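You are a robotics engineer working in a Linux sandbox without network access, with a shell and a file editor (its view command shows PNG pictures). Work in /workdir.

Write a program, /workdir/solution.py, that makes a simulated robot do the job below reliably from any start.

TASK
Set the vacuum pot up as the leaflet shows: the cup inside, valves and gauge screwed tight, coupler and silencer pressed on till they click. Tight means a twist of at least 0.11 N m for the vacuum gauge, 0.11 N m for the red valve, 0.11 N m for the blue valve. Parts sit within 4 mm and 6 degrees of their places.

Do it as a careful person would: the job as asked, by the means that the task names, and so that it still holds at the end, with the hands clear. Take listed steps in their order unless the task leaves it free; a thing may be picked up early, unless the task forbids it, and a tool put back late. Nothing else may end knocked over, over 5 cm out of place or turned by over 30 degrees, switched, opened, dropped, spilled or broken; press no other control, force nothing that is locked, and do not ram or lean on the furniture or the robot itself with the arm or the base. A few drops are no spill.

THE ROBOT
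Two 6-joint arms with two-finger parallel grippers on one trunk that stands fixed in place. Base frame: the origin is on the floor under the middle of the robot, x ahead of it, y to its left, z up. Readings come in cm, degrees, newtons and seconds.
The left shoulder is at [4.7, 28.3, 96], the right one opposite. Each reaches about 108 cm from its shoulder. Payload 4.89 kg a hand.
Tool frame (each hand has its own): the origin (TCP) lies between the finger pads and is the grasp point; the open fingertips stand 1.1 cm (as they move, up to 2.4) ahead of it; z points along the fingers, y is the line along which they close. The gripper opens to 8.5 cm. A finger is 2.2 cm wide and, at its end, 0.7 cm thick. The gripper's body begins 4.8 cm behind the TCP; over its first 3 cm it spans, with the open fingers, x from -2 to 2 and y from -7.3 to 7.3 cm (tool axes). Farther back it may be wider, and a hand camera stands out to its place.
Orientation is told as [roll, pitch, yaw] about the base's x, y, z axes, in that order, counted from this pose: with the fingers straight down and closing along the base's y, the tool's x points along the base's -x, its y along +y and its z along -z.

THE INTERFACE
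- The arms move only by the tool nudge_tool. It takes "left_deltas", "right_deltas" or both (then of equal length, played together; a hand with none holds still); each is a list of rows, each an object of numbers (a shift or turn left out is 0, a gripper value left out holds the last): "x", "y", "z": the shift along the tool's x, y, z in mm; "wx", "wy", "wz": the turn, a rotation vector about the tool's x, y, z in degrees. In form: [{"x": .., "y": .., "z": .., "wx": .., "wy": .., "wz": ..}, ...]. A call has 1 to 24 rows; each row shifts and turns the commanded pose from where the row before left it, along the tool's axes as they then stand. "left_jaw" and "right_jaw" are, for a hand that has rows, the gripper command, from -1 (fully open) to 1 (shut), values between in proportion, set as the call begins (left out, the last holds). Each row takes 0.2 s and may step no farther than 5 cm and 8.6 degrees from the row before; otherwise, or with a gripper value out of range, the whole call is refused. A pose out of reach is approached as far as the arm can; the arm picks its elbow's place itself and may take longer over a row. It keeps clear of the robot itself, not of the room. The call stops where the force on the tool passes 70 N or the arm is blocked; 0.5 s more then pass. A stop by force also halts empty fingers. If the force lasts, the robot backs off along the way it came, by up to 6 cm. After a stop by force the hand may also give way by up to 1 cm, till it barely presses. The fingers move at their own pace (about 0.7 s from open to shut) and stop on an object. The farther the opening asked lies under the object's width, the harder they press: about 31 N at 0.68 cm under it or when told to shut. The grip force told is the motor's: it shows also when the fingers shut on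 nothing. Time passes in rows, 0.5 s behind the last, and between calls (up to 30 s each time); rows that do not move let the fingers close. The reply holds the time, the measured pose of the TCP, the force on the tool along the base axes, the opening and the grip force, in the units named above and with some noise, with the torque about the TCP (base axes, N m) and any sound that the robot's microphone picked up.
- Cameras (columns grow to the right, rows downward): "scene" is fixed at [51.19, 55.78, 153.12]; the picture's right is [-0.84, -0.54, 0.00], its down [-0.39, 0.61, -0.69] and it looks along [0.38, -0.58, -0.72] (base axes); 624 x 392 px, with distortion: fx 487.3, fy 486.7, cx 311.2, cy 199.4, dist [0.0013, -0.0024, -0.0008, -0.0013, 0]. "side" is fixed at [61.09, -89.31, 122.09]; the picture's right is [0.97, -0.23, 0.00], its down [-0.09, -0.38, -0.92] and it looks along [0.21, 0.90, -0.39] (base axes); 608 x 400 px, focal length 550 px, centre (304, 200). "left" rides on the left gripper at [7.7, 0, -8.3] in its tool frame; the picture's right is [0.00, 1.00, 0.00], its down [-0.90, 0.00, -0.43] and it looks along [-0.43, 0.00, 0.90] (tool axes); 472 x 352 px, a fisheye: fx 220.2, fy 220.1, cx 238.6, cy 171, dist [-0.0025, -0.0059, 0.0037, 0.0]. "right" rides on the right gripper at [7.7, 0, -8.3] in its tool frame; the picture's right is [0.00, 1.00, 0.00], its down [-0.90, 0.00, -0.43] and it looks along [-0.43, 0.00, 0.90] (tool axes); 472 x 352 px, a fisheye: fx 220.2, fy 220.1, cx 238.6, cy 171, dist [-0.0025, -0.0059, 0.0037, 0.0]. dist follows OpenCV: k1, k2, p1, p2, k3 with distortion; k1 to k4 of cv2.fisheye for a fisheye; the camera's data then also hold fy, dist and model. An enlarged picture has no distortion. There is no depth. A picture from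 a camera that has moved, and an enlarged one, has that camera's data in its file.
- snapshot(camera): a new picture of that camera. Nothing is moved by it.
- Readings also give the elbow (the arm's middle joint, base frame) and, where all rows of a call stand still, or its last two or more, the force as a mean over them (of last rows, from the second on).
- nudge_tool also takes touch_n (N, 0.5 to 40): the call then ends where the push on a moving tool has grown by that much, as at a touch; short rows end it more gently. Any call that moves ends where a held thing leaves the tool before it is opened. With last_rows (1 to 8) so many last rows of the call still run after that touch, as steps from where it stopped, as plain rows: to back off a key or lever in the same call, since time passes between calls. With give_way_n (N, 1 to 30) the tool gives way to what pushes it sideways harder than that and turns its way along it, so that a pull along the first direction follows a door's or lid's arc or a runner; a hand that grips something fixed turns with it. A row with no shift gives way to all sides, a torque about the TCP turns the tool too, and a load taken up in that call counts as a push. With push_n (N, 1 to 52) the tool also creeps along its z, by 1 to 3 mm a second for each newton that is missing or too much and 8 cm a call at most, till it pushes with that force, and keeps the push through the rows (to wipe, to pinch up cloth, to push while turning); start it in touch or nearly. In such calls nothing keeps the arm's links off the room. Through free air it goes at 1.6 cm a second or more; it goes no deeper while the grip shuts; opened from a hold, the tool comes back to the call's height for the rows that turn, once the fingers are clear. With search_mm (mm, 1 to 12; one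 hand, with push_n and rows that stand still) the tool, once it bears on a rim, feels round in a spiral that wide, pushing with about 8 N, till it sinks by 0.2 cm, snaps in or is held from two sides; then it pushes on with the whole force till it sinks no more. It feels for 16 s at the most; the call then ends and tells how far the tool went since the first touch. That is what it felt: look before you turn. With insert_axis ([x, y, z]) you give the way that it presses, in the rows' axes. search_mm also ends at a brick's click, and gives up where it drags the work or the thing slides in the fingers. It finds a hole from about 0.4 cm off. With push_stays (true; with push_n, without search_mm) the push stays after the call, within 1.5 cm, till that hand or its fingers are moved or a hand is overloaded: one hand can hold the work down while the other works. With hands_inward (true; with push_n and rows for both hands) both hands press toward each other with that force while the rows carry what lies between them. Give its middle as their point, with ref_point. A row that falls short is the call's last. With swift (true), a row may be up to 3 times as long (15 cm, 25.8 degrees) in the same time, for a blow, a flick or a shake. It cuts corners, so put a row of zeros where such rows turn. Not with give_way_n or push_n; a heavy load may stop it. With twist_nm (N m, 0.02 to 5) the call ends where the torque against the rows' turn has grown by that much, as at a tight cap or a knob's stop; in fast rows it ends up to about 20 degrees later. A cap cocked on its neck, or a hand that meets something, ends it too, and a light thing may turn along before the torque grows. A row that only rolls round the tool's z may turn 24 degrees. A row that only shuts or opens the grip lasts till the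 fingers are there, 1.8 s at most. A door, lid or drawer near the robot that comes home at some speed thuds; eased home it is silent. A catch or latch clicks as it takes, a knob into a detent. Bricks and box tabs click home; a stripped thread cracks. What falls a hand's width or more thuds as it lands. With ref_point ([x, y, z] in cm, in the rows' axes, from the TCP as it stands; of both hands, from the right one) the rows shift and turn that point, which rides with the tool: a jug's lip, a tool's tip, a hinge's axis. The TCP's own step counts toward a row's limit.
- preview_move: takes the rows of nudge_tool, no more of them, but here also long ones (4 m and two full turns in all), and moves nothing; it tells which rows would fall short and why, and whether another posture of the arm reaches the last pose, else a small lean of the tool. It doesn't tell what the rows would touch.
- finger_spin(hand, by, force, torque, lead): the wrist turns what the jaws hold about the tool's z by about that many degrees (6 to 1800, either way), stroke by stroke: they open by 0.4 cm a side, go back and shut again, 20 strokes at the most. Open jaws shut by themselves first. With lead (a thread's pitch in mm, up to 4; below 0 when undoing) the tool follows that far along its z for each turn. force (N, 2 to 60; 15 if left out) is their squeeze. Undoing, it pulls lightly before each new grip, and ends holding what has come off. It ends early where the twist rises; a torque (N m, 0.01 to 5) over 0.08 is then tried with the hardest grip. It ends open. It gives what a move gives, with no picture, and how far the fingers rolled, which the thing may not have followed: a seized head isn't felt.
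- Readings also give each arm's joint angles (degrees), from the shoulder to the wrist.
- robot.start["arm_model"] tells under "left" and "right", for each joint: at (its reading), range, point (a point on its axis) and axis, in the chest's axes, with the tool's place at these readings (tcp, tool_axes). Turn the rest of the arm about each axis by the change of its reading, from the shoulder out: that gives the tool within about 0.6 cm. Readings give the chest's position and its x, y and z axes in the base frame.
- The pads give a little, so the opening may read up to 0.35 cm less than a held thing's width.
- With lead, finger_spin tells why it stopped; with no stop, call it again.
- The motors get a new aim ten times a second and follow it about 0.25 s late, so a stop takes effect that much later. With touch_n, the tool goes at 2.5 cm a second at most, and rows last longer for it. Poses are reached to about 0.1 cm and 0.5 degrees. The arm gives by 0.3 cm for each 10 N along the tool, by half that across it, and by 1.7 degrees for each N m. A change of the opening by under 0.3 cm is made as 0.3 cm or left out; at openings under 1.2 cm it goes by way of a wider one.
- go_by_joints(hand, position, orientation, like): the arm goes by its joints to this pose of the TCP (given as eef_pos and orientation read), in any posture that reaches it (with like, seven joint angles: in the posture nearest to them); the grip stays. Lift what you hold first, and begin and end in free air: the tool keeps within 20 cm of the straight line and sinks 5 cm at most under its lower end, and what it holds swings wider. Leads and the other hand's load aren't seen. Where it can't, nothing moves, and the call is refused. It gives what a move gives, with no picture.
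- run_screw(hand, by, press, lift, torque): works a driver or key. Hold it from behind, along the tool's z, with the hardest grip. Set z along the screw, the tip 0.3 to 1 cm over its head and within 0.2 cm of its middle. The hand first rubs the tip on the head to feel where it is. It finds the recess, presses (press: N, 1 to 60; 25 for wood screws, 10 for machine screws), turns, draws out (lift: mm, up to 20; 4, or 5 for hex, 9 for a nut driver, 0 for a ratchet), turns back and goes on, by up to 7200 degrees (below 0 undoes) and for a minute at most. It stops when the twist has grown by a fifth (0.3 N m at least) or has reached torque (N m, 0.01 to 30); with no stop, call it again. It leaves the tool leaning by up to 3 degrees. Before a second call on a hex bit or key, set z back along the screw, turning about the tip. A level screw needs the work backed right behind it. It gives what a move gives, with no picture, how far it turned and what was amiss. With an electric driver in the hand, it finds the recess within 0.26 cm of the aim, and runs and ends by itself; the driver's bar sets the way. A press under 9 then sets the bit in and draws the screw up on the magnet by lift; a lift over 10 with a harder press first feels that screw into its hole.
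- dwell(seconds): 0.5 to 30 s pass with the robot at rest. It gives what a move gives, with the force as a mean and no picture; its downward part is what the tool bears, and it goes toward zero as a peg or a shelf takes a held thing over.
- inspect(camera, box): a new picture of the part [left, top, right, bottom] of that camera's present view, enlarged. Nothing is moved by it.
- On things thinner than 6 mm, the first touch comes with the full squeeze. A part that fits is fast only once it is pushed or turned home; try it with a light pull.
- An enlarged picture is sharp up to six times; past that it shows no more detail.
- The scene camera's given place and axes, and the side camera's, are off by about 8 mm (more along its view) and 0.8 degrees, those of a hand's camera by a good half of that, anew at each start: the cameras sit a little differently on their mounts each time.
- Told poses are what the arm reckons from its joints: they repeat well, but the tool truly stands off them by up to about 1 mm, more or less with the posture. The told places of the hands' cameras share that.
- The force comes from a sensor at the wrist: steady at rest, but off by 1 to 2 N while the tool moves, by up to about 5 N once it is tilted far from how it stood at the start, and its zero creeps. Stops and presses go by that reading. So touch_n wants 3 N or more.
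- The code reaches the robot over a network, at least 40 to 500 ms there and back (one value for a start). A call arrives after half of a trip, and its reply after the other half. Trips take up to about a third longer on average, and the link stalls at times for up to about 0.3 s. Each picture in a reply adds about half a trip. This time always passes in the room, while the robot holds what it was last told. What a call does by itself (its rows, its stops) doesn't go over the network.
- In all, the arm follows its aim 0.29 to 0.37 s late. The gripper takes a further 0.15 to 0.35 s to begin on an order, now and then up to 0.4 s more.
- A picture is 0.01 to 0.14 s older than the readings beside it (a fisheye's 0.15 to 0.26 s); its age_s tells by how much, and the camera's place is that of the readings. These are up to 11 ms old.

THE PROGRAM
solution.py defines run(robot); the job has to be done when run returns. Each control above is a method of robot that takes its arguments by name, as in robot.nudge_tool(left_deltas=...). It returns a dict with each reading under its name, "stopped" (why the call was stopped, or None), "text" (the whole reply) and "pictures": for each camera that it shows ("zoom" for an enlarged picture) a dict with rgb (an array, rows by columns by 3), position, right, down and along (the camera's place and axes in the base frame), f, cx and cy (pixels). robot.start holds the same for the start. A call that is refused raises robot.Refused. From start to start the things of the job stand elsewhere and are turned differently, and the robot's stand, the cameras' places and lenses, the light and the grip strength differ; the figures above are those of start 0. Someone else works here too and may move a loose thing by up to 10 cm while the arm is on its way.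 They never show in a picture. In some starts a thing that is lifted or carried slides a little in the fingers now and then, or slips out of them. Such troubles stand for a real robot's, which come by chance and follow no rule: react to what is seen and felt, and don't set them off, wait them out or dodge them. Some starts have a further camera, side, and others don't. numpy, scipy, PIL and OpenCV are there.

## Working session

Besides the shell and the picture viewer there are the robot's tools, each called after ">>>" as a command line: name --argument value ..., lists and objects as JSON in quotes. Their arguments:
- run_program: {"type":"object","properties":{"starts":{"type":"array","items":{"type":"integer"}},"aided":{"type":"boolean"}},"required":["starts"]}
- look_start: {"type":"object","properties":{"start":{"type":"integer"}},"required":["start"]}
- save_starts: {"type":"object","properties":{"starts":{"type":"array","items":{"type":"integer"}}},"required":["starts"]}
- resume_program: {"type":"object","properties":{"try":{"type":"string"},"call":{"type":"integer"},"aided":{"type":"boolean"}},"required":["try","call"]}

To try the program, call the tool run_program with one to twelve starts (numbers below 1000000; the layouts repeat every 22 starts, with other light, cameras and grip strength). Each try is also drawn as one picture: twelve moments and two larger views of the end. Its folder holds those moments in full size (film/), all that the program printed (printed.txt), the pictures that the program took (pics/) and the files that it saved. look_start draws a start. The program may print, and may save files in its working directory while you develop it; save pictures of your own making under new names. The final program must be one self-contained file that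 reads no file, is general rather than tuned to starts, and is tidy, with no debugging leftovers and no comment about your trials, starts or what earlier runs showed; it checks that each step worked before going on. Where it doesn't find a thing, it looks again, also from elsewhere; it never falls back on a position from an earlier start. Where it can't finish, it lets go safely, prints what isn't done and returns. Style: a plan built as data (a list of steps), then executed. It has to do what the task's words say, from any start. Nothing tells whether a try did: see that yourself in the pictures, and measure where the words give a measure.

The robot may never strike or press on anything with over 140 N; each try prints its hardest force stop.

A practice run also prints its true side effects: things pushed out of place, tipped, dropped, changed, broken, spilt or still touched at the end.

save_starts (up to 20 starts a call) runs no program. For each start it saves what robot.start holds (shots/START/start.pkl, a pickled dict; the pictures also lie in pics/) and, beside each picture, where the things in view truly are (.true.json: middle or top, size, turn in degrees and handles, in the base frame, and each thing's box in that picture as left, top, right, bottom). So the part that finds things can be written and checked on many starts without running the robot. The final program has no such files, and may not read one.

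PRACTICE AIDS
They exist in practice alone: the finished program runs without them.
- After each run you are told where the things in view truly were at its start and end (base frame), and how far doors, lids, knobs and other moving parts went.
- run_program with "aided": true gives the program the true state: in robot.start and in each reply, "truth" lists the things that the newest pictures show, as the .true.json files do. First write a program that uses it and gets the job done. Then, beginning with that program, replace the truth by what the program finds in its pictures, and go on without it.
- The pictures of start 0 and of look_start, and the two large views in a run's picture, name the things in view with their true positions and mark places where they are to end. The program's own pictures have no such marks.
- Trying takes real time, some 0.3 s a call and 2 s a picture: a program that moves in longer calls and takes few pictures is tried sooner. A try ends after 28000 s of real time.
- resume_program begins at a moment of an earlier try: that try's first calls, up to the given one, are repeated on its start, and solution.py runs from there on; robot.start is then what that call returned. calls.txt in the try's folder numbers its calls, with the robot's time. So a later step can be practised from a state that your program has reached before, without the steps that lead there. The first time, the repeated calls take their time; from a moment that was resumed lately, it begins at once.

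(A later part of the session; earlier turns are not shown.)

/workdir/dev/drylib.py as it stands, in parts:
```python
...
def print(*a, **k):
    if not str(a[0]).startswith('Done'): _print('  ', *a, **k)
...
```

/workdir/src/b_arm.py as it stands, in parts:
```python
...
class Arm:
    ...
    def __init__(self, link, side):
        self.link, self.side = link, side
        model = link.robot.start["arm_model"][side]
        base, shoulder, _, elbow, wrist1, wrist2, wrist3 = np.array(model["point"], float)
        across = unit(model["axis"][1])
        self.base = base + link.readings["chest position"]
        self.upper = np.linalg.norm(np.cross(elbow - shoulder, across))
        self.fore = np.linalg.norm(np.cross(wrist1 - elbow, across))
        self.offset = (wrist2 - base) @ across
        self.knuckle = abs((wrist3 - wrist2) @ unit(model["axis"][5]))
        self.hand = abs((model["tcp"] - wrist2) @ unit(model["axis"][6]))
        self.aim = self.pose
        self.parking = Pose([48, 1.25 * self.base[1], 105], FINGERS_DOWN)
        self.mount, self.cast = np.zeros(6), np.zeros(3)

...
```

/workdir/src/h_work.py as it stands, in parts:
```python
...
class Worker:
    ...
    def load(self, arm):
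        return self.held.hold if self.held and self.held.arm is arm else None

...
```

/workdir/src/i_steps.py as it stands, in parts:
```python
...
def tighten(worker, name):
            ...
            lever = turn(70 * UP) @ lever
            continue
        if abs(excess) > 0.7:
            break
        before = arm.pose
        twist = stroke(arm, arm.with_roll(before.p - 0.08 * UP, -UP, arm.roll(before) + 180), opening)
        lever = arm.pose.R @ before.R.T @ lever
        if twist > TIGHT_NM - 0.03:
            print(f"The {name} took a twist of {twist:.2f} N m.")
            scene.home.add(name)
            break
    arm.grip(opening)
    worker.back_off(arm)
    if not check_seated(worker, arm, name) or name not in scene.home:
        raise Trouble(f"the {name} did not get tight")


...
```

```bash
cd /workdir; cat src/g_plan.py
```

```text
# ---------------------------------------------------------------- planning holds and ways

@dataclass(frozen=True)
class Grip:
    """How a part is pinched. band: the stretch of its axis that the pads may bear on. levels: where on
    that axis the fingertips aim. leans: angles between fingers and axis. offsets: how far beside the
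    axis the pinch is. bulge: points that stick out of the round. squeeze: the opening asked."""
    width: float
    band: tuple
    levels: tuple
    leans: tuple = (0, 20, 35, 45, 55, 65, 75, 85)
    bites: tuple = (0.0, 0.15, 0.3, 0.45, 0.6, 0.8)
    offsets: tuple = (0.0,)
    bulge: tuple = ()
    squeeze: float = 0.0
    pace: float = 3.0


VALVE_GRIP = Grip(2.2, (0.3, 4.2), (1.4, 2.0, 2.6),
                  bulge=tuple(product([1.66], (-0.45, 0.45), np.linspace(0.9, 3.8, 9))))
GRIPS = {
    "cup": Grip(5.72, (3.5, 6.0), (4.3, 4.9, 5.3), (0, 10, 17, 24), (0.3,), squeeze=5.26, pace=2.0),
    "gasket": Grip(1.7, (0.1, 1.8), (0.4, 0.6, 0.8), (0, 12, 22, 32), (0.2,), offsets=(-7.83, 7.83)),
    "lid": Grip(2.4, (1.4, 3.4), (1.9, 2.2, 2.5), (0, 12, 24, 35), (0.3,)),
    "gauge": Grip(5.0, (3.6, 5.4), (3.6, 4.1, 4.6), bites=(0.3, 0.8)),
    "red valve": VALVE_GRIP,
    "blue valve": VALVE_GRIP,
    "silencer": Grip(1.75, (0.0, 1.35), (0.2, 0.5, 0.8, 1.0, 1.2)),
    "coupler": Grip(2.02, (0.1, 2.3), (0.4, 0.8, 1.2, 1.5)),
}
STEM_GRIPS = {"gauge": Grip(1.8, (0.0, 1.2), (0.3, 0.6, 0.9), bites=(0.3, 0.6, 0.8)),
              "coupler": Grip(0.8, (3.0, 4.5), (3.6, 4.0), bites=(0.4, 0.7))}
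BACK_OFF = 4.0
STUD_SLACK = 1.1


@dataclass
class Hold:
    """tool: the hand's pose in the part's frame. chord: how much of the part's axis the pads cover.
    bulge: how much of the width comes from what sticks out, signed along the tool's y."""
    name: str
    tool: Pose
    width: float
    chord: float
    bulge: float = 0.0
    opening: float = 0.0


@dataclass
class Transfer:
    arm: Arm
    hold: Hold
    target: Pose
    cost: float


@lru_cache
def hand_points(opening):
    """Points on the hand in the tool frame, and how much room each of them needs."""
    groups = []
    for piece, (spacing, need) in zip(fingers(opening).pieces, np.repeat([(0.35, 0), (0.7, 0.05), (1.2, 0.2)], 2, 0)):
        points = [face[0] for face in piece.skin(lambda _: 0.25 / spacing ** 2)]
        groups.append((FINGER_FRAME(np.vstack(points + [edge[0] for edge in piece.edges(spacing=spacing)])), need))
    for piece in HAND_BODY.pieces:
        groups.append((np.vstack([face[0] for face in piece.skin(lambda _: 0.25)] + [piece.hull]), 0.5))
    return joined([(points, np.full(len(points), need)) for points, need in groups])


def room(scene, arm, tool, opening, without=(), load=None):
    """How much room is to spare round the hand, and round what it holds (cm)."""
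    points, needs = hand_points(round(opening, 1))
    points = np.vstack([tool(points), arm.bulk(tool)])
    if load:
        points = np.vstack([points, (tool @ load.tool.inverse())(SHAPES[load.name].hull)])
    needs = np.r_[needs, np.full(len(points) - len(needs), 0.3)]
    beside = np.minimum(gap(points, scene.solids(*without)), scene.table.clutter_gap(points))
    above = points[:, 2] - scene.table.height
    return min((beside - needs).min(), 4 * ((above - needs).min() - 0.12))


def between_pads(points, margin):
    """Of points given in the tool's axes from the fingertips: those that the pads cover."""
    return points[(np.abs(points[:, 0]) < PAD_HALF + margin) & (points[:, 2] < margin)]


def holds(name, pose, leans, grips=GRIPS):
    """The ways to pinch a part from above."""
    grip = grips[name]
    around = pose.R.T @ axes(pose.axis, UP if abs(pose.axis[2]) < 0.9 else X)
    band, points = np.arange(*grip.band, 0.05)[:, None] * UP, np.reshape(grip.bulge, (-1, 3))
    for lean, azimuth, flip in product(leans, range(0, 360, 15), (1, -1)):
        radial = around @ heading(azimuth)
        z, y = -UP * math.cos(math.radians(lean)) - radial * math.sin(math.radians(lean)), flip * np.cross(UP, radial)
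        if between(pose.R @ z, -UP) > 56 or abs(pose.R[2] @ y) > 0.45 or (lean == 0 and flip < 0):
            continue
        R = np.column_stack([np.cross(y, z), y, z])
        for level, bite, offset in product(grip.levels, grip.bites, grip.offsets):
            tips = Pose(level * UP + offset * y + bite * z, R)
            chord = 0.05 * len(between_pads(tips.local(band), -0.12))
            if chord > 0.6:
                sides = [grip.width / 2, -grip.width / 2, *between_pads(tips.local(points), 0.2)[:, 1]]
                width, bulge = max(sides) - min(sides), max(sides) + min(sides)
                yield Hold(name, tips.shifted(bulge / 2 * y - tip_depth(width) * z), width, chord, bulge)


def end_holds(name, pose):
    """The ways to pinch a lying part end to end, as is needed where it lies close along something."""
    shape, around = SHAPES[name], pose.R.T @ axes(pose.axis, UP)
    for tilt, flip, aside, bite in product(range(-45, 46, 15), (1, -1), (0, -0.5, 0.5), (0.25, 0.5)):
        z, y = -around @ heading(tilt), flip * UP
        R = np.column_stack([np.cross(y, z), y, z])
        yield Hold(name, Pose(shape.middle + R @ [aside, 0, bite - tip_depth(shape.height)], R), shape.height, bite)


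def spare_holds(name, pose):
    """The ways to pinch a part that is only to be put down elsewhere on the table."""
    if pose.axis[2] > 0.7:
        return list(holds(name, pose, (0, 15, 30, 45)))
    sideways = [hold for grips in (GRIPS, STEM_GRIPS) if name in grips
                for hold in holds(name, pose, (30, 45, 60, 75, 90, 105, 115, 126, 135, 150), grips)]
    return [*sideways, *(end_holds(name, pose) if abs(pose.axis[2]) < 0.3 else ())]


def strain(arm, tool, rise):
    """The cost of taking a pose, rising and backing off from it; endless where the arm can't."""
    slack = min(arm.slack(tool), arm.slack(tool.shifted(rise * UP)), arm.reach(tool.shifted(-BACK_OFF * tool.axis)) + 1)
    if slack < 0.8:
        return math.inf
    return 0.15 * max(0, 4 - slack) + between(tool.axis, -UP) / 200 + abs(arm.roll(tool)) / 500


def approach_room(scene, arm, tool, opening, without=()):
    spare = GAP_CAP
    for back in (0, 1.2, 2.5, BACK_OFF):
        spare = min(spare, room(scene, arm, tool.shifted(-back * tool.axis), opening, without))
        if spare < 0:
            break
    return spare


def pick_cost(scene, arm, hold):
    """Chooses the hold's opening, and tells what the lack of room costs."""
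    tool, costs = scene.poses[hold.name] @ hold.tool, []
    if room(scene, arm, tool, hold.width, [hold.name]) < 0:
        return math.inf
    for side in (0.6, 0.35):
        spare = approach_room(scene, arm, tool, hold.width + 2 * side)
        costs.append((3 * max(0, 0.5 - spare) if spare > 0.05 else math.inf, hold.width + 2 * side))
        if spare >= 0.35:
            break
    cost, hold.opening = min(costs)
    return cost


def best_target(scene, arm, hold, targets):
    """Of (pose, cost) pairs for the held part: the one that is best to put it down at, and its whole cost."""
    options = [(cost + strain(arm, target @ hold.tool, SEATS[hold.name].hover), target) for target, cost in targets]
    best = (math.inf, None)
    for cost, target in sorted(options, key=lambda option: option[0])[:30]:
        if cost >= best[0]:
            break
        tool = target @ hold.tool
        spare = min(approach_room(scene, arm, tool, hold.opening, [hold.name]),
                    *(room(scene, arm, tool.shifted(up * UP), hold.width, [hold.name]) for up in (0, 2.5)))
        if spare > 0.05:
            best = min(best, (cost + 2 * max(0, 0.7 - spare), target), key=lambda option: option[0])
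    return best


def plan_transfer(scene, arms, candidates, targets, whim):
    """The best arm, hold and target for taking a part to one of targets(arm); None if there is none.

    whim() is added to the cost of each of the candidate holds, so that another try can differ from one that failed."""
    options = [(0.6 * max(0, 1.8 - hold.chord) + strain(arm, scene.poses[hold.name] @ hold.tool, 2.5) + whim(),
                arm, replace(hold)) for hold in candidates for arm in arms]
    places, found = {arm: targets(arm) for arm in arms}, []
    for cost, arm, hold in sorted(options, key=lambda option: option[0]):
        best = min([transfer.cost for transfer in found], default=math.inf)
        if cost >= best or len(found) >= 30:
            break
        cost += pick_cost(scene, arm, hold)
        if cost < best:
            placing, target = best_target(scene, arm, hold, places[arm])
            if target:
                found.append(Transfer(arm, hold, target, cost + placing))
    return min(found, key=lambda transfer: transfer.cost, default=None)


def seat_targets(scene, arm, name):
    """The part on its seat, turned every way. A lid is best with its blue stud toward the arm: no stud is then
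    far away, and the level hand that brings the silencer has room."""
    seat, now = scene.seat(name), scene.poses[name]
    for spin in range(-180, 180, 15):
        target = Pose(seat, axes(UP, turn(UP * spin) @ now.R[:, 0] if now.axis[2] > 0.7 else heading(spin)))
        cost = abs(spin) / 300 if now.axis[2] > 0.7 else 0.0
        if name == "lid":
            cost += between(target.R @ STUDS["blue valve"], -arm.outward(seat) - X) / 60
        if name != "cup" or abs(spin) <= 75:
            yield target, cost


def spare_targets(scene, name, shun, taker):
    """The part at rest on free spots of the table, away from the points shun, handy for the arm that takes it next."""
    shape, now, table = SHAPES[name], scene.poses[name], scene.table
    rest = min(LOOKS[name].rests, key=lambda rest: abs(rest[0] - min(between(now.axis, UP), 100)))
    spots = table.points[::4, ::4].reshape(-1, 3)
    taken = np.vstack([shun] + [pose(solid.spots) for solid, pose in scene.solids(name)]
                      + [pose(solid.hull) for solid, pose in scene.solids(name)])
    free = np.minimum(cKDTree(taken[:, :2]).query(spots[:, :2])[0], table.at(table.to_clutter, spots) - 4)
    free = np.minimum(free, table.at(table.to_edge, spots) - 1) - shape.radius
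    reach = np.linalg.norm(flat(spots - taker.base), axis=1)
    costs = (0.3 * np.maximum(0, 5 - free) + 0.15 * np.maximum(0, reach - 84)
             + 0.02 * np.linalg.norm(flat(spots - now.p), axis=1))
    for k in [k for k in np.argsort(costs) if free[k] > 1][:18:2]:
        for spin in range(-180, 180, 30):
            axis = attitude(rest, bearing(taker.base - spots[k]) + spin)[:, 2]
            R = turn(UP * (bearing(axis) - bearing(now.axis) if rest[0] else spin)) @ now.R
            R = turn(unit(np.cross(R[:, 2], axis)) * between(R[:, 2], axis)) @ R
            yield Pose(rested(shape, R, shape.middle, spots[k]), R), costs[k] + abs(spin) / 200


def within_reach(arm, pose):
    for _ in range(30):
        if arm.reach(pose) > 1.0:
            break
        pose = pose.shifted(-0.7 * arm.outward(pose.p))
    return pose


def ways(arm, start, goal):
    """The stops of ways between two poses: straight, then ever higher, then by way of an easy pose."""
    yield [goal]
    for easy, rise in chain(product([False], (0, 1, 2, 3, 4.5, 6, 9, 12, 15, 18, 21, 24)), product([True], (0, 6, 12))):
        first, last = (end.at_height(max(start.p[2], goal.p[2]) + rise) for end in (start, goal))
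        yield [within_reach(arm, corner) for corner in (first, *[arm.leaning(last.p, 20)] * easy, last)] + [goal]


def best_way(scene, arm, start, goal, load, count=None, least=0.0):
    """The stops of the first way that keeps all margins, or else of the best that is short of them by no more than
    least; None if there is no such way."""
    def spare(pose):
        return room(scene, arm, pose, arm.opening, [load.name] if load else (), load)

    def excess(pose):
        return spare(pose) - min(margin, wanted + 0.25 * min(span(pose.p, start.p), span(pose.p, goal.p)))

    margin = 1.1 if load else 1.5
    wanted, best = min(margin, 0.8 * spare(start), 0.8 * spare(goal)), None
    for stops in islice(ways(arm, start, goal), count):
        poses = arm.route(stops, start, step=1.5, swing=6)
        passed = list(takewhile(lambda left: left >= least, map(excess, poses)))
        if len(passed) < len(poses):
            continue
        if min(map(arm.slack, poses)) >= min(0.3, arm.slack(start) - 0.2, arm.slack(goal) - 0.2):
            best, least = stops, min(passed) + 0.01
            if least > 0:
                break
    return best


def porches(scene, arm, start, goal, load):
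    """Low poses that are better for a load to climb from than start: near the goal, far from the table's edge."""
    table, pot = scene.table, scene.poses["pot"].at_height(arm.aim.p[2]).p
    aligned = max((turn(UP * spin) @ start.R for spin in range(0, 360, 10)), key=lambda R: np.vdot(R, goal.R))
    spots = np.vstack([start.p, pot + 16 * circle(16), pot + 21 * circle(16), arm.aim.p + 14 * circle(12)])
    costs = (0.7 * np.linalg.norm(spots - start.p, axis=1) + 1.5 * np.linalg.norm(spots - goal.p, axis=1)
             + (1 if SHAPES[load.name].radius > 4 else 4) * np.maximum(0, 19 - table.at(table.to_edge, spots)))
    for k, R in product([k for k in np.argsort(costs) if costs[k] <= costs[0]], (aligned, start.R)):
        for porch in (Pose(spots[k] + rise * UP, R) for rise in (0, 2.5)):
            if arm.slack(porch.shifted(6 * UP)) > 1 and room(scene, arm, porch, arm.opening, [load.name], load) > 1.5:
                yield porch
                break


def low_way(scene, arm, goal, load):
    """The stops of a way on which a load stays low over the table till it is beside the pot; or None."""
    low, best = [arm.aim], None
    for _ in range(2):
        for porch in islice(porches(scene, arm, low[-1], goal, load), 30):
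            hop = best_way(scene, arm, low[-1], porch, load, 4)
            climb = hop and best_way(scene, arm, (hop[:-1] or hop)[-1], goal, load, 7)
            if climb:
                low, best = low + hop, low[1:] + (hop[:-1] or hop) + climb
                break
        else:
            break
    return best


def plan_way(scene, arm, goal, load=None):
    """The stops of the lowest clear way to a pose."""
    stops = low_way(scene, arm, goal, load) if load and goal.p[2] > arm.aim.p[2] + 5 else None
    stops = stops or best_way(scene, arm, arm.aim, goal, load, least=-0.8)
    if not stops:
        raise Trouble("there is no clear way for the arm")
    return stops


def plan_looks(scene, arm, name, variant=0):
    """Two tool poses from which the hand's camera sees a thing well, and from different sides; or none."""
    shape, pose = SHAPES[name], scene.poses[name]
    middle, spots = pose(shape.middle), pose(shape.spots + 0.05 * shape.normals)[::6]
    options = []
    for distance in (21, 28, 35) if shape.radius < 5 else (28, 35):
        for swing, dip in product(range(-100 + 12 * (variant % 2), 101, 25), (76, 63, 50, 37)):
            ahead = heading(bearing(middle - arm.base) + swing)
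            along = ahead * math.cos(math.radians(dip)) - UP * math.sin(math.radians(dip))
            tool = Pose(middle - distance * along, axes(along, np.cross(UP, ahead))) @ CAMERA.inverse()
            if arm.slack(tool) > 1 and room(scene, arm, tool, FULL_OPENING) > 1.5:
                seen = in_sight(spots, middle - distance * along, scene.solids(name)).mean()
                merit = seen - abs(swing) / 700 - abs(dip - 58 + 12 * (variant // 2)) / 200 - distance / 50
                if seen > 0.1:
                    options.append((merit, along, tool))
        if len(options) > 3:
            break
    pairs = [(a[0] + b[0] - abs(between(a[1], b[1]) - 45) / 60, a[2], b[2]) for a, b in combinations(options, 2)]
    tools = max(pairs, key=lambda pair: pair[0], default=())[1:]
    return sorted(tools, key=lambda tool: np.linalg.norm(tool.p - arm.aim.p))


def stud_slack(scene, arm, shift=0):
    """The least reach left for upright work above the studs, with the pot shifted."""
    return min(arm.reach(arm.leaning(scene.poses["lid"](stud) + shift + 14 * UP, 0)) for stud in STUDS.values())


@dataclass
class Slide:
    """track: the points that the pot's middle passes. blocked: the loose parts that lie in the way."""
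    arm: Arm
    track: np.ndarray
    blocked: list
    cost: float
    hold: Hold = None

    @property
    def shift(self):
        return self.track[-1] - self.track[0]

    @property
    def swept(self):
        return np.vstack([point + 8 * circle(12) for point in self.track])


def handles(scene):
    """The holds by which the closed pot may be slid: on its knob, or on the gauge once that is in."""
    names = [name for name in ("lid", "gauge") if name in scene.mounted]
    return [hold for name in names for hold in holds(name, scene.poses[name], (0, 12, 24, 35, 45))]


def with_handle(scene, slide, candidates):
    """The slide with its best hold. The pads go ahead of and behind the handle, so that the pot can't tip."""
    options = []
    for hold in candidates:
        tool = scene.poses[hold.name] @ hold.tool
        askew = min(between(tool.R[:, 1], sign * slide.shift) for sign in (1, -1))
        if askew < 40:
            cost = max(strain(slide.arm, tool.shifted(part * slide.shift), 2.5) for part in (0, 1))
            cost += 0.6 * abs(np.cross(scene.poses[hold.name].p - slide.track[0], unit(slide.shift))[2])
            options.append((cost + max(0, 1.9 - hold.chord) + max(0, askew - 15) / 25, replace(hold)))
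    options = [(cost + pick_cost(scene, slide.arm, hold), hold)
               for cost, hold in sorted(options, key=lambda option: option[0])[:8] if cost < math.inf]
    cost, hold = min(options, key=lambda option: option[0], default=(math.inf, None))
    return replace(slide, cost=slide.cost + cost, hold=hold)


def plan_slide(scene, arms, movable, lack):
    """The best way to slide the pot. lack(arm, shift): what is amiss where it ends; endless where that won't do."""
    table, start = scene.table, scene.poses["pot"].p
    outlines = {name: cKDTree(scene.poses[name](np.vstack([SHAPES[name].hull, SHAPES[name].spots]))[:, :2])
                for name in scene.loose + ["board"] if name in scene.poses}
    slides = []
    for shift, arm in product(([x, y, 0] for x in range(-24, 7, 1) for y in range(-36, 37, 2)), arms):
        end, amiss = start + shift, lack(arm, shift)
        if amiss == math.inf or table.at(table.to_edge, end) < 9:
            continue
        track = np.linspace(start, end, 25)
        gaps = {name: outline.query(track[:, :2])[0] - 7.4 for name, outline in outlines.items()}
        gaps["clutter"] = table.at(table.to_clutter, track) - 9
        blocked = [name for name, along in gaps.items() if along.min() < min(0.9, along[0] - 0.05)]
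        if set(blocked) <= set(movable):
            crowding = sum(max(0, 5 - gaps[name][-1]) + max(0, 16 - span(end, scene.poses[name](7 * UP)))
                           for name in scene.loose if name not in blocked)
            cost = (amiss + 0.04 * np.linalg.norm(shift) + 0.12 * crowding + 2.5 * len(blocked)
                    + 0.2 * max(0, 19 - table.at(table.to_edge, end)))
            slides.append(Slide(arm, track, blocked, cost))
    candidates = [hold for hold in handles(scene)
                  if room(scene, arms[0], scene.poses[hold.name] @ hold.tool, hold.width + 0.7) > 0.05]
    options = (with_handle(scene, slide, candidates) for slide in sorted(slides, key=lambda slide: slide.cost)[:400])
    options = list(islice((slide for slide in options if slide.cost < math.inf), 20))
    if not options:
        raise Trouble("there is no free place to slide the pot to")
    return min(options, key=lambda slide: slide.cost)
```

```bash
cd /workdir/runs/031_start112; python - <<'E'
import json,glob,os,cv2,numpy as np
fs=sorted(glob.glob('pics/*.png'),key=lambda f:int(os.path.basename(f).split('_')[0]))
sel=[f for f in fs if 484<=int(os.path.basename(f).split('_')[0])<=520]
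for f in sel:
    j=json.load(open(f[:-4]+'.json'))
    print(f,{k:(np.round(v,2).tolist() if isinstance(v,list) else v) for k,v in j.items() if k in('position','along','clock','time','age_s','call')})
ims=[]
for f in sel:
    im=cv2.imread(f); im=cv2.resize(im,(320,int(320*im.shape[0]/im.shape[1])))
    c=np.zeros((320,320,3),np.uint8); c[:min(320,im.shape[0])]=im[:320]
    cv2.putText(c,os.path.basename(f),(4,16),0,0.5,(0,255,255),1); ims.append(c)
while len(ims)%5: ims.append(np.zeros_like(ims[0]))
cv2.imwrite('/workdir/dev/m112.png',np.vstack([np.hstack(ims[i:i+5]) for i in range(0,len(ims),5)]))
E
```

```text
pics/486_zoom.png {'position': [75.59, -13.11, 103.78], 'along': [0.3, -0.57, -0.77], 'age_s': 0.225}
pics/487_zoom.png {'position': [75.59, -13.11, 103.79], 'along': [0.3, -0.57, -0.77], 'age_s': 0.215}
pics/489_zoom.png {'position': [68.65, -27.87, 103.69], 'along': [0.63, 0.14, -0.76], 'age_s': 0.2}
pics/490_zoom.png {'position': [68.65, -27.87, 103.69], 'along': [0.63, 0.14, -0.76], 'age_s': 0.224}
pics/492_zoom.png {'position': [71.97, -35.71, 106.3], 'along': [0.51, 0.39, -0.77], 'age_s': 0.226}
pics/495_zoom.png {'position': [72.23, -13.82, 106.24], 'along': [0.51, -0.39, -0.77], 'age_s': 0.225}
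pics/497_zoom.png {'position': [61.77, -31.81, 92.82], 'along': [0.6, -0.22, -0.77], 'age_s': 0.224}
pics/499_zoom.png {'position': [68.86, -44.24, 95.51], 'along': [0.26, 0.37, -0.89], 'age_s': 0.206}
pics/502_zoom.png {'position': [66.76, -36.46, 91.82], 'along': [0.43, -0.0, -0.9], 'age_s': 0.222}
pics/511_zoom.png {'position': [61.27, -14.06, 112.46], 'along': [0.43, 0.0, -0.9], 'age_s': 0.2}
pics/512_zoom.png {'position': [61.27, -14.06, 112.46], 'along': [0.43, 0.0, -0.9], 'age_s': 0.2}
pics/514_zoom.png {'position': [61.31, -28.02, 112.48], 'along': [0.43, -0.0, -0.9], 'age_s': 0.22}
pics/515_zoom.png {'position': [61.31, -28.01, 112.49], 'along': [0.43, -0.0, -0.9], 'age_s': 0.228}
pics/517_zoom.png {'position': [61.19, -42.01, 112.38], 'along': [0.43, 0.0, -0.9], 'age_s': 0.224}
pics/518_zoom.png {'position': [61.19, -42.01, 112.38], 'along': [0.43, 0.0, -0.9], 'age_s': 0.225}
```

View /workdir/dev/m112.png

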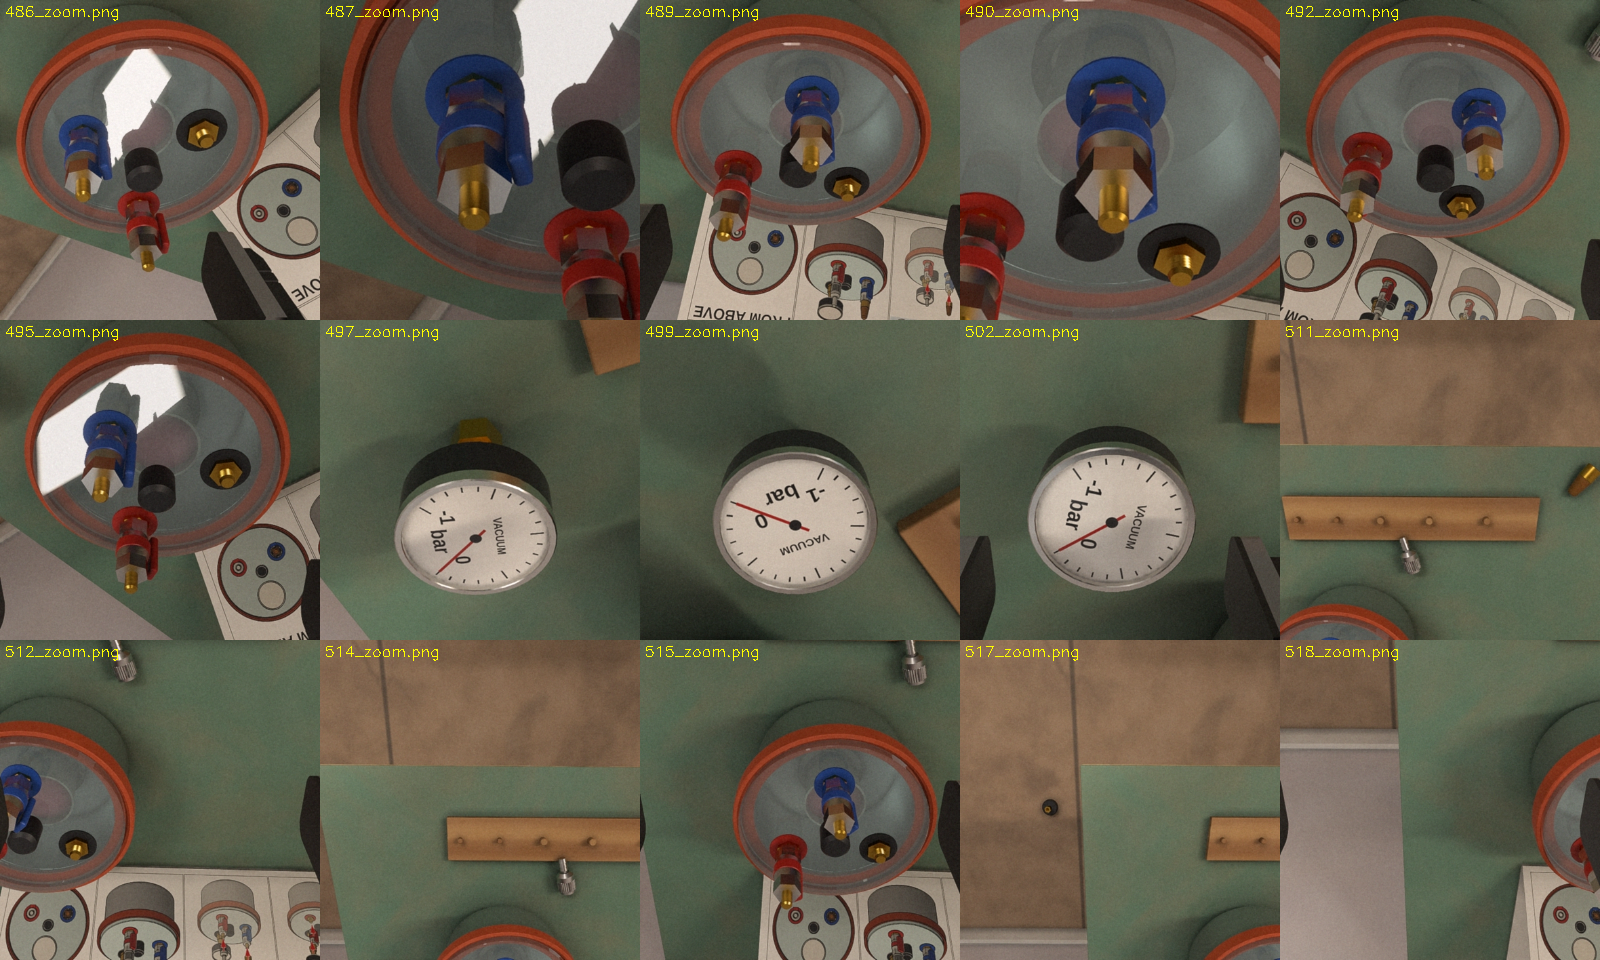

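```bash
cd /workdir; grep -h "took a twist" runs/*/printed.txt | sed 's/The //; s/ took a twist of//; s/ N m.//' | awk '{v=$NF; $NF=""; a[$0]=a[$0]" "v} END{for(k in a) print k":"a[k]}' | while read l; do echo "$l" | cut -d: -f1; echo "$l" | cut -d: -f2 | tr ' ' '\n' | sort -n | tr '\n' ' '; echo; done; grep -il "crack" runs/*/*.txt | head; sed -n 1,200p dev/dry.py; cat dev/mc.py | head -80
```

```text
gauge 
 0.28 0.29 0.30 0.55 0.56 0.57 
[346] blue valve 
 0.29 
[400] gauge 
 0.32 
red valve 
 0.27 0.30 0.31 0.35 0.36 0.39 
[268] blue valve 
 0.25 
[427] blue valve 
 0.35 
[384] gauge 
 0.33 
[310] blue valve 
 0.32 
[259] red valve 
 0.25 
[264] red valve 
 0.27 
[304] blue valve 
 0.45 
[432] gauge 
 0.37 
blue valve 
 0.26 0.26 0.27 0.29 0.34 0.38 
[348] gauge 
 0.32 
[244] red valve 
 0.32 
[420] gauge 
 0.36 
[477] red valve 
 0.28 
[227] red valve 
 0.28 
[342] blue valve 
 0.29 
[317] blue valve 
 0.31 
[389] gauge 
 0.27 
[426] gauge 
 0.33 
[336] blue valve 
 0.24 
[254] red valve 
 0.24 
[236] red valve 
 0.28 
[577] gauge 
 0.32 
[223] red valve 
 0.24 
exec(open('drylib.py').read())
for arg in [a for a in sys.argv[1:] if a != '-v']:
    run_, seed = (arg.split(':') + ['0'])[:2]
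    sc = next(states(run_, 'update'))['scene']
    for k in list(sc.poses): sc.put(k, sc.poses[k])
    if int(seed): shuffled(sc, int(seed))
    W = _W(Dry()); W.scene = sc; W.rows = W.high = W.width = W.strokes = W.cpu = 0; W.notes = []; Worker = lambda r: W; t0 = time.time()
    run(Dry()); _print(arg, *W.notes, 'pot', sc.poses['pot'].p[:2].round(), f'rows {W.rows} high {W.high} waycpu {W.cpu:.1f} {time.time() - t0:.0f}s', flush=True)
"""Monte Carlo: a small part dropped round the slid pot; then the rest of the plan, dry."""
exec(open('drylib.py').read())
import copy
rng=np.random.default_rng(int(sys.argv[1])); N=int(sys.argv[2])
pool=[d for d in states('026_start[456]*','plan') if d['name'] in ('gauge','red valve','blue valve','silencer','coupler') and 'lid' in d['mounted'] and d['name'] not in d['mounted']]
byid={d['id']:d for d in pool}
def cases():
    if N==0:
        for f in sorted(glob.glob('/tmp/dead_*.pkl'))[int(sys.argv[1])::2]:
            i,name,p,R=pickle.load(open(f,'rb')); yield byid[i],name,Pose(p,R)
    for it in range(N):
        d=pool[rng.integers(len(pool))]; sc=d['scene']; name=d['name']; sh=SHAPES[name]
        while True:
            r=rng.uniform(8,22); a=rng.uniform(0,360); rest=[x for x in LOOKS[name].rests if x!=UPRIGHT]; rest=rest[0] if name=='gauge' else rest[rng.integers(len(rest))]
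            R=attitude(rest,rng.uniform(0,360)); p=sc.poses['pot'].p+r*heading(a); pose=Pose(rested(sh,R,sh.middle,p),R)
            if gap(pose(np.vstack([sh.hull,sh.spots])),sc.solids(name)).min()>0 and sc.table.at(sc.table.to_edge,p)>1.5 and sc.table.at(sc.table.to_clutter,p)>1 and p[0]<104: break
        yield d,name,pose
for it,(d,name,pose) in enumerate(cases()):
    sc=copy.deepcopy(d['scene']); sc.poses[name]=pose; t=time.time(); p=pose(SHAPES[name].middle); off=p-sc.poses['pot'].p
    W=_W(Dry()); W.scene=sc; W.rows=W.high=W.width=W.strokes=W.cpu=0; W.notes=[]; res='ok'
    for a in W.arms: set_arm(a,a.parking,8.5)
    head=f"{d['id']} {name} r {span(p,sc.poses['pot'].p):.0f} a {bearing(off):.0f} {p[:2].round()} m{len(sc.mounted)}"
    for attempt in range(2):
        try: draw_near(W,name); seat(W,name); res+='.'; break
        except Trouble as e: res+=f' FAIL({e})'; W.setbacks=attempt+1; W.recover()
    if res[-1]!='.': pickle.dump((d['id'],name,pose.p,pose.R),open(f'/tmp/dead2_{sys.argv[1]}_{N}_{it}.pkl','wb'))
    _print(head,*W.notes,res,'%.0fs'%(time.time()-t),flush=True)
```

```bash
cd /workdir; cat src/b_arm.py; grep -h "slipped" runs/02[5-9]*/printed.txt runs/03*/printed.txt | sort | uniq -c
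```

```text
# ---------------------------------------------------------------- arms

FULL_OPENING = 8.5
PAD_HALF, PAD_LENGTH = 1.1, 3.74
ROLL_LIMIT = 168.0
CAMERA = Pose([7.7, 0, -8.3], axes([-0.431, 0, 0.902], Y))
FINGERS_DOWN = np.diag([-1.0, 1.0, -1.0])
BALL = unit([corner for corner in product((-1, 0, 1), (-1, 0, 1), (-1, 0)) if any(corner)])


def tip_depth(opening):
    """How far the fingertips stand ahead of the TCP; they swing on 5.75 cm links."""
    return math.sqrt(5.75 ** 2 - (opening / 2 - 0.57) ** 2) - 3.3


class Link:
    """The robot's controls, with the newest readings."""

    def __init__(self, robot):
        self.robot = robot
        self.readings = robot.start
        self.clicked = False

    def call(self, control, **arguments):
        reply = getattr(self.robot, control)(**arguments)
        if "left_eef_pos" in reply:
            self.readings = reply
        self.clicked |= bool(re.search(r"heard:.*(snap|click)", reply["text"]))
        return reply

    def take_click(self):
        """Whether a click was heard since this was last asked."""
        clicked, self.clicked = self.clicked, False
        return clicked


class Arm:
    """One arm: its kinematics, its readings and its plain moves."""

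    def __init__(self, link, side):
        self.link, self.side = link, side
        model = link.robot.start["arm_model"][side]
        base, shoulder, _, elbow, wrist1, wrist2, wrist3 = np.array(model["point"], float)
        across = unit(model["axis"][1])
        self.base = base + link.readings["chest position"]
        self.upper = np.linalg.norm(np.cross(elbow - shoulder, across))
        self.fore = np.linalg.norm(np.cross(wrist1 - elbow, across))
        self.offset = (wrist2 - base) @ across
        self.knuckle = abs((wrist3 - wrist2) @ unit(model["axis"][5]))
        self.hand = abs((model["tcp"] - wrist2) @ unit(model["axis"][6]))
        self.aim = self.pose
        self.parking = Pose([48, 1.25 * self.base[1], 105], FINGERS_DOWN)
        self.mount, self.cast = np.zeros(6), np.zeros(3)

    def read(self, name):
        return self.link.readings[f"{self.side}_{name}"]

    @property
    def pose(self):
        R = Rotation.from_euler("xyz", self.read("orientation"), degrees=True).as_matrix()
        return Pose(self.read("eef_pos"), R @ FINGERS_DOWN)

    @property
    def opening(self):
        return self.read("width")

    @property
    def gripping(self):
        return self.read("gripper_force") > 1.3 and self.opening > 0.3

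    @property
    def twist(self):
        """The torque on the tool about the upright."""
        return self.read("moment")[2]

    def outward(self, point):
        return unit(flat(point - self.base))

    def leaning(self, p, tilt):
        """The tool at a point, with its fingers tilted outwards from straight down."""
        out = self.outward(p)
        return Pose(p, turn(np.cross(out, UP) * tilt) @ axes(-UP, -out))

    def wrist(self, p, z):
        """For a TCP and finger direction: the wrist's centre, the shoulder's axis, the knuckle's."""
        centre = p - self.hand * z
        lean = math.degrees(math.asin(np.clip(self.offset / span(centre, self.base), -1, 1)))
        across = heading(bearing(centre - self.base) - lean + 90)
        return centre, across, unit(np.cross(z, across))

    def roll(self, pose):
        knuckle = self.wrist(pose.p, pose.axis)[2]
        return math.degrees(math.atan2(knuckle @ pose.R[:, 1], -knuckle @ pose.R[:, 0]))

    def with_roll(self, p, z, roll):
        return Pose(p, axes(z, -self.wrist(p, z)[2]) @ turn(UP * roll))

    def reach(self, pose):
        """How much reach is left at a pose (cm)."""
        centre, across, knuckle = self.wrist(pose.p, pose.axis)
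        return self.upper + self.fore - np.linalg.norm(np.cross(centre - self.knuckle * knuckle - self.base, across))

    def slack(self, pose):
        """The reach left, or less near the ends of the wrist's ranges; negative where the arm can't take the pose."""
        sideways = np.sign(self.offset) * self.wrist(pose.p, pose.axis)[1] @ pose.axis
        return min(self.reach(pose), 0.3 * (ROLL_LIMIT - abs(self.roll(pose))), 30 * (0.84 - abs(sideways - 0.07)))

    def bulk(self, pose):
        """Points round the wrist's housings."""
        centre, across, knuckle = self.wrist(pose.p, pose.axis)
        hubs = centre - self.knuckle * knuckle + np.outer([-8, 0, 8], across)
        return (np.vstack([hubs, centre])[:, None] + 7 * BALL).reshape(-1, 3)

    def leg(self, a, b, step, swing):
        """Poses from a to b: straight for the TCP, and the way round that the wrist allows."""
        roll_a, roll_b = self.roll(a), self.roll(b)
        tip, whole = unit(np.cross(a.axis, b.axis)) * between(a.axis, b.axis), turn_of(a.R.T @ b.R)

        def directly(t):
            return Pose(a.p + t * (b.p - a.p), a.R @ turn(whole * t))

        def by_roll(t):
            return self.with_roll(a.p + t * (b.p - a.p), turn(tip * t) @ a.axis, roll_a + t * (roll_b - roll_a))

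        rolls = [self.roll(directly(t)) for t in np.linspace(0, 1, 5)]
        at = directly if np.linalg.norm(whole) < 100 and np.abs(np.diff(rolls)).max() < 60 else by_roll
        count = max(math.ceil(np.linalg.norm(b.p - a.p) / step), 1 if at is directly else 4)
        for _ in range(5):
            poses = [at(t) for t in np.linspace(0, 1, count + 1)]
            widest = max(np.linalg.norm(turn_of(p.R.T @ q.R)) for p, q in zip(poses, poses[1:]))
            if widest <= swing:
                break
            count = min(math.ceil(count * widest / swing), count + 40)
        return poses[1:]

    def route(self, stops, start=None, step=4.5, swing=7.8):
        poses = [start or self.aim]
        for stop in stops:
            poses += self.leg(poses[-1], stop, step, swing)
        return poses[1:]

    def rows(self, poses):
        rows = []
        for a, b in zip([self.aim] + poses, poses):
            numbers = np.r_[10 * a.local(b.p), turn_of(a.R.T @ b.R)].round(4)
            rows.append(dict(zip(("x", "y", "z", "wx", "wy", "wz"), map(float, numbers))))
        return rows

    def play(self, poses, opening=None, **options):
        """Follows the poses, a row for each, until the end or a stop. Gives the last reply."""
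        if opening is not None:
            options[f"{self.side}_jaw"] = float(np.clip(1 - 2 * opening / FULL_OPENING, -1, 1))
        for first in range(0, len(poses), 24):
            batch = poses[first:first + 24]
            reply = self.link.call("nudge_tool", **{f"{self.side}_deltas": self.rows(batch)}, **options)
            self.aim = batch[-1]
            if reply["stopped"] or "out of reach" in reply["text"] or "push_n" in options:
                self.aim = self.pose
                break
        return reply

    def go(self, *stops, step=4.5, swing=7.8, rest=0, **options):
        poses = self.route(stops, step=step, swing=swing)
        reply = self.play(poses + poses[-1:] * rest, **options)
        if rest:
            self.aim = self.pose
        return reply

    def grip(self, opening):
        if self.play([self.aim], opening=opening)["stopped"]:
            self.play([self.aim], opening=opening)
        return self.opening

      1 Trouble with the blue valve tight on the blue stud: the blue valve slipped out of the fingers.
      1 Trouble with the cup in the pot: the cup slipped out of the fingers.
      2 Trouble with the gauge tight on the black stud: the gauge slipped out of the fingers.
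      1 [116] Trouble with the lid in the gasket: the lid slipped out of the fingers.
      1 [152] Trouble with the lid in the gasket: the lid slipped out of the fingers.
      1 [170] Trouble with the red valve tight on the red stud: the red valve slipped out of the fingers.
      1 [172] Trouble with the red valve tight on the red stud: the red valve slipped out of the fingers.
      1 [175] Trouble with the red valve tight on the red stud: the red valve slipped out of the fingers.
      1 [349] Trouble with the red valve tight on the red stud: the red valve slipped out of the fingers.
      1 [361] Trouble with the gauge tight on the black stud: the gauge slipped out of the fingers.
      1 [425] Trouble with the coupler clicked onto the red valve: the coupler slipped out of the fingers.
      1 [432] Trouble with the coupler clicked onto the red valve: the coupler slipped out of the fingers.
      1 [454] Trouble with the coupler clicked onto the red valve: the coupler slipped out of the fingers.
      1 [459] Trouble with the coupler clicked onto the red valve: the coupler slipped out of the fingers.
      1 [463] Trouble with the silencer clicked onto the blue valve: the silencer slipped out of the fingers.
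      1 [473] Trouble with the silencer clicked onto the blue valve: the silencer slipped out of the fingers.
      1 [497] Trouble with the silencer clicked onto the blue valve: the silencer slipped out of the fingers.
      1 [509] Trouble with the coupler clicked onto the red valve: the coupler slipped out of the fingers.
      1 [588] Trouble with the silencer clicked onto the blue valve: the silencer slipped out of the fingers.
```

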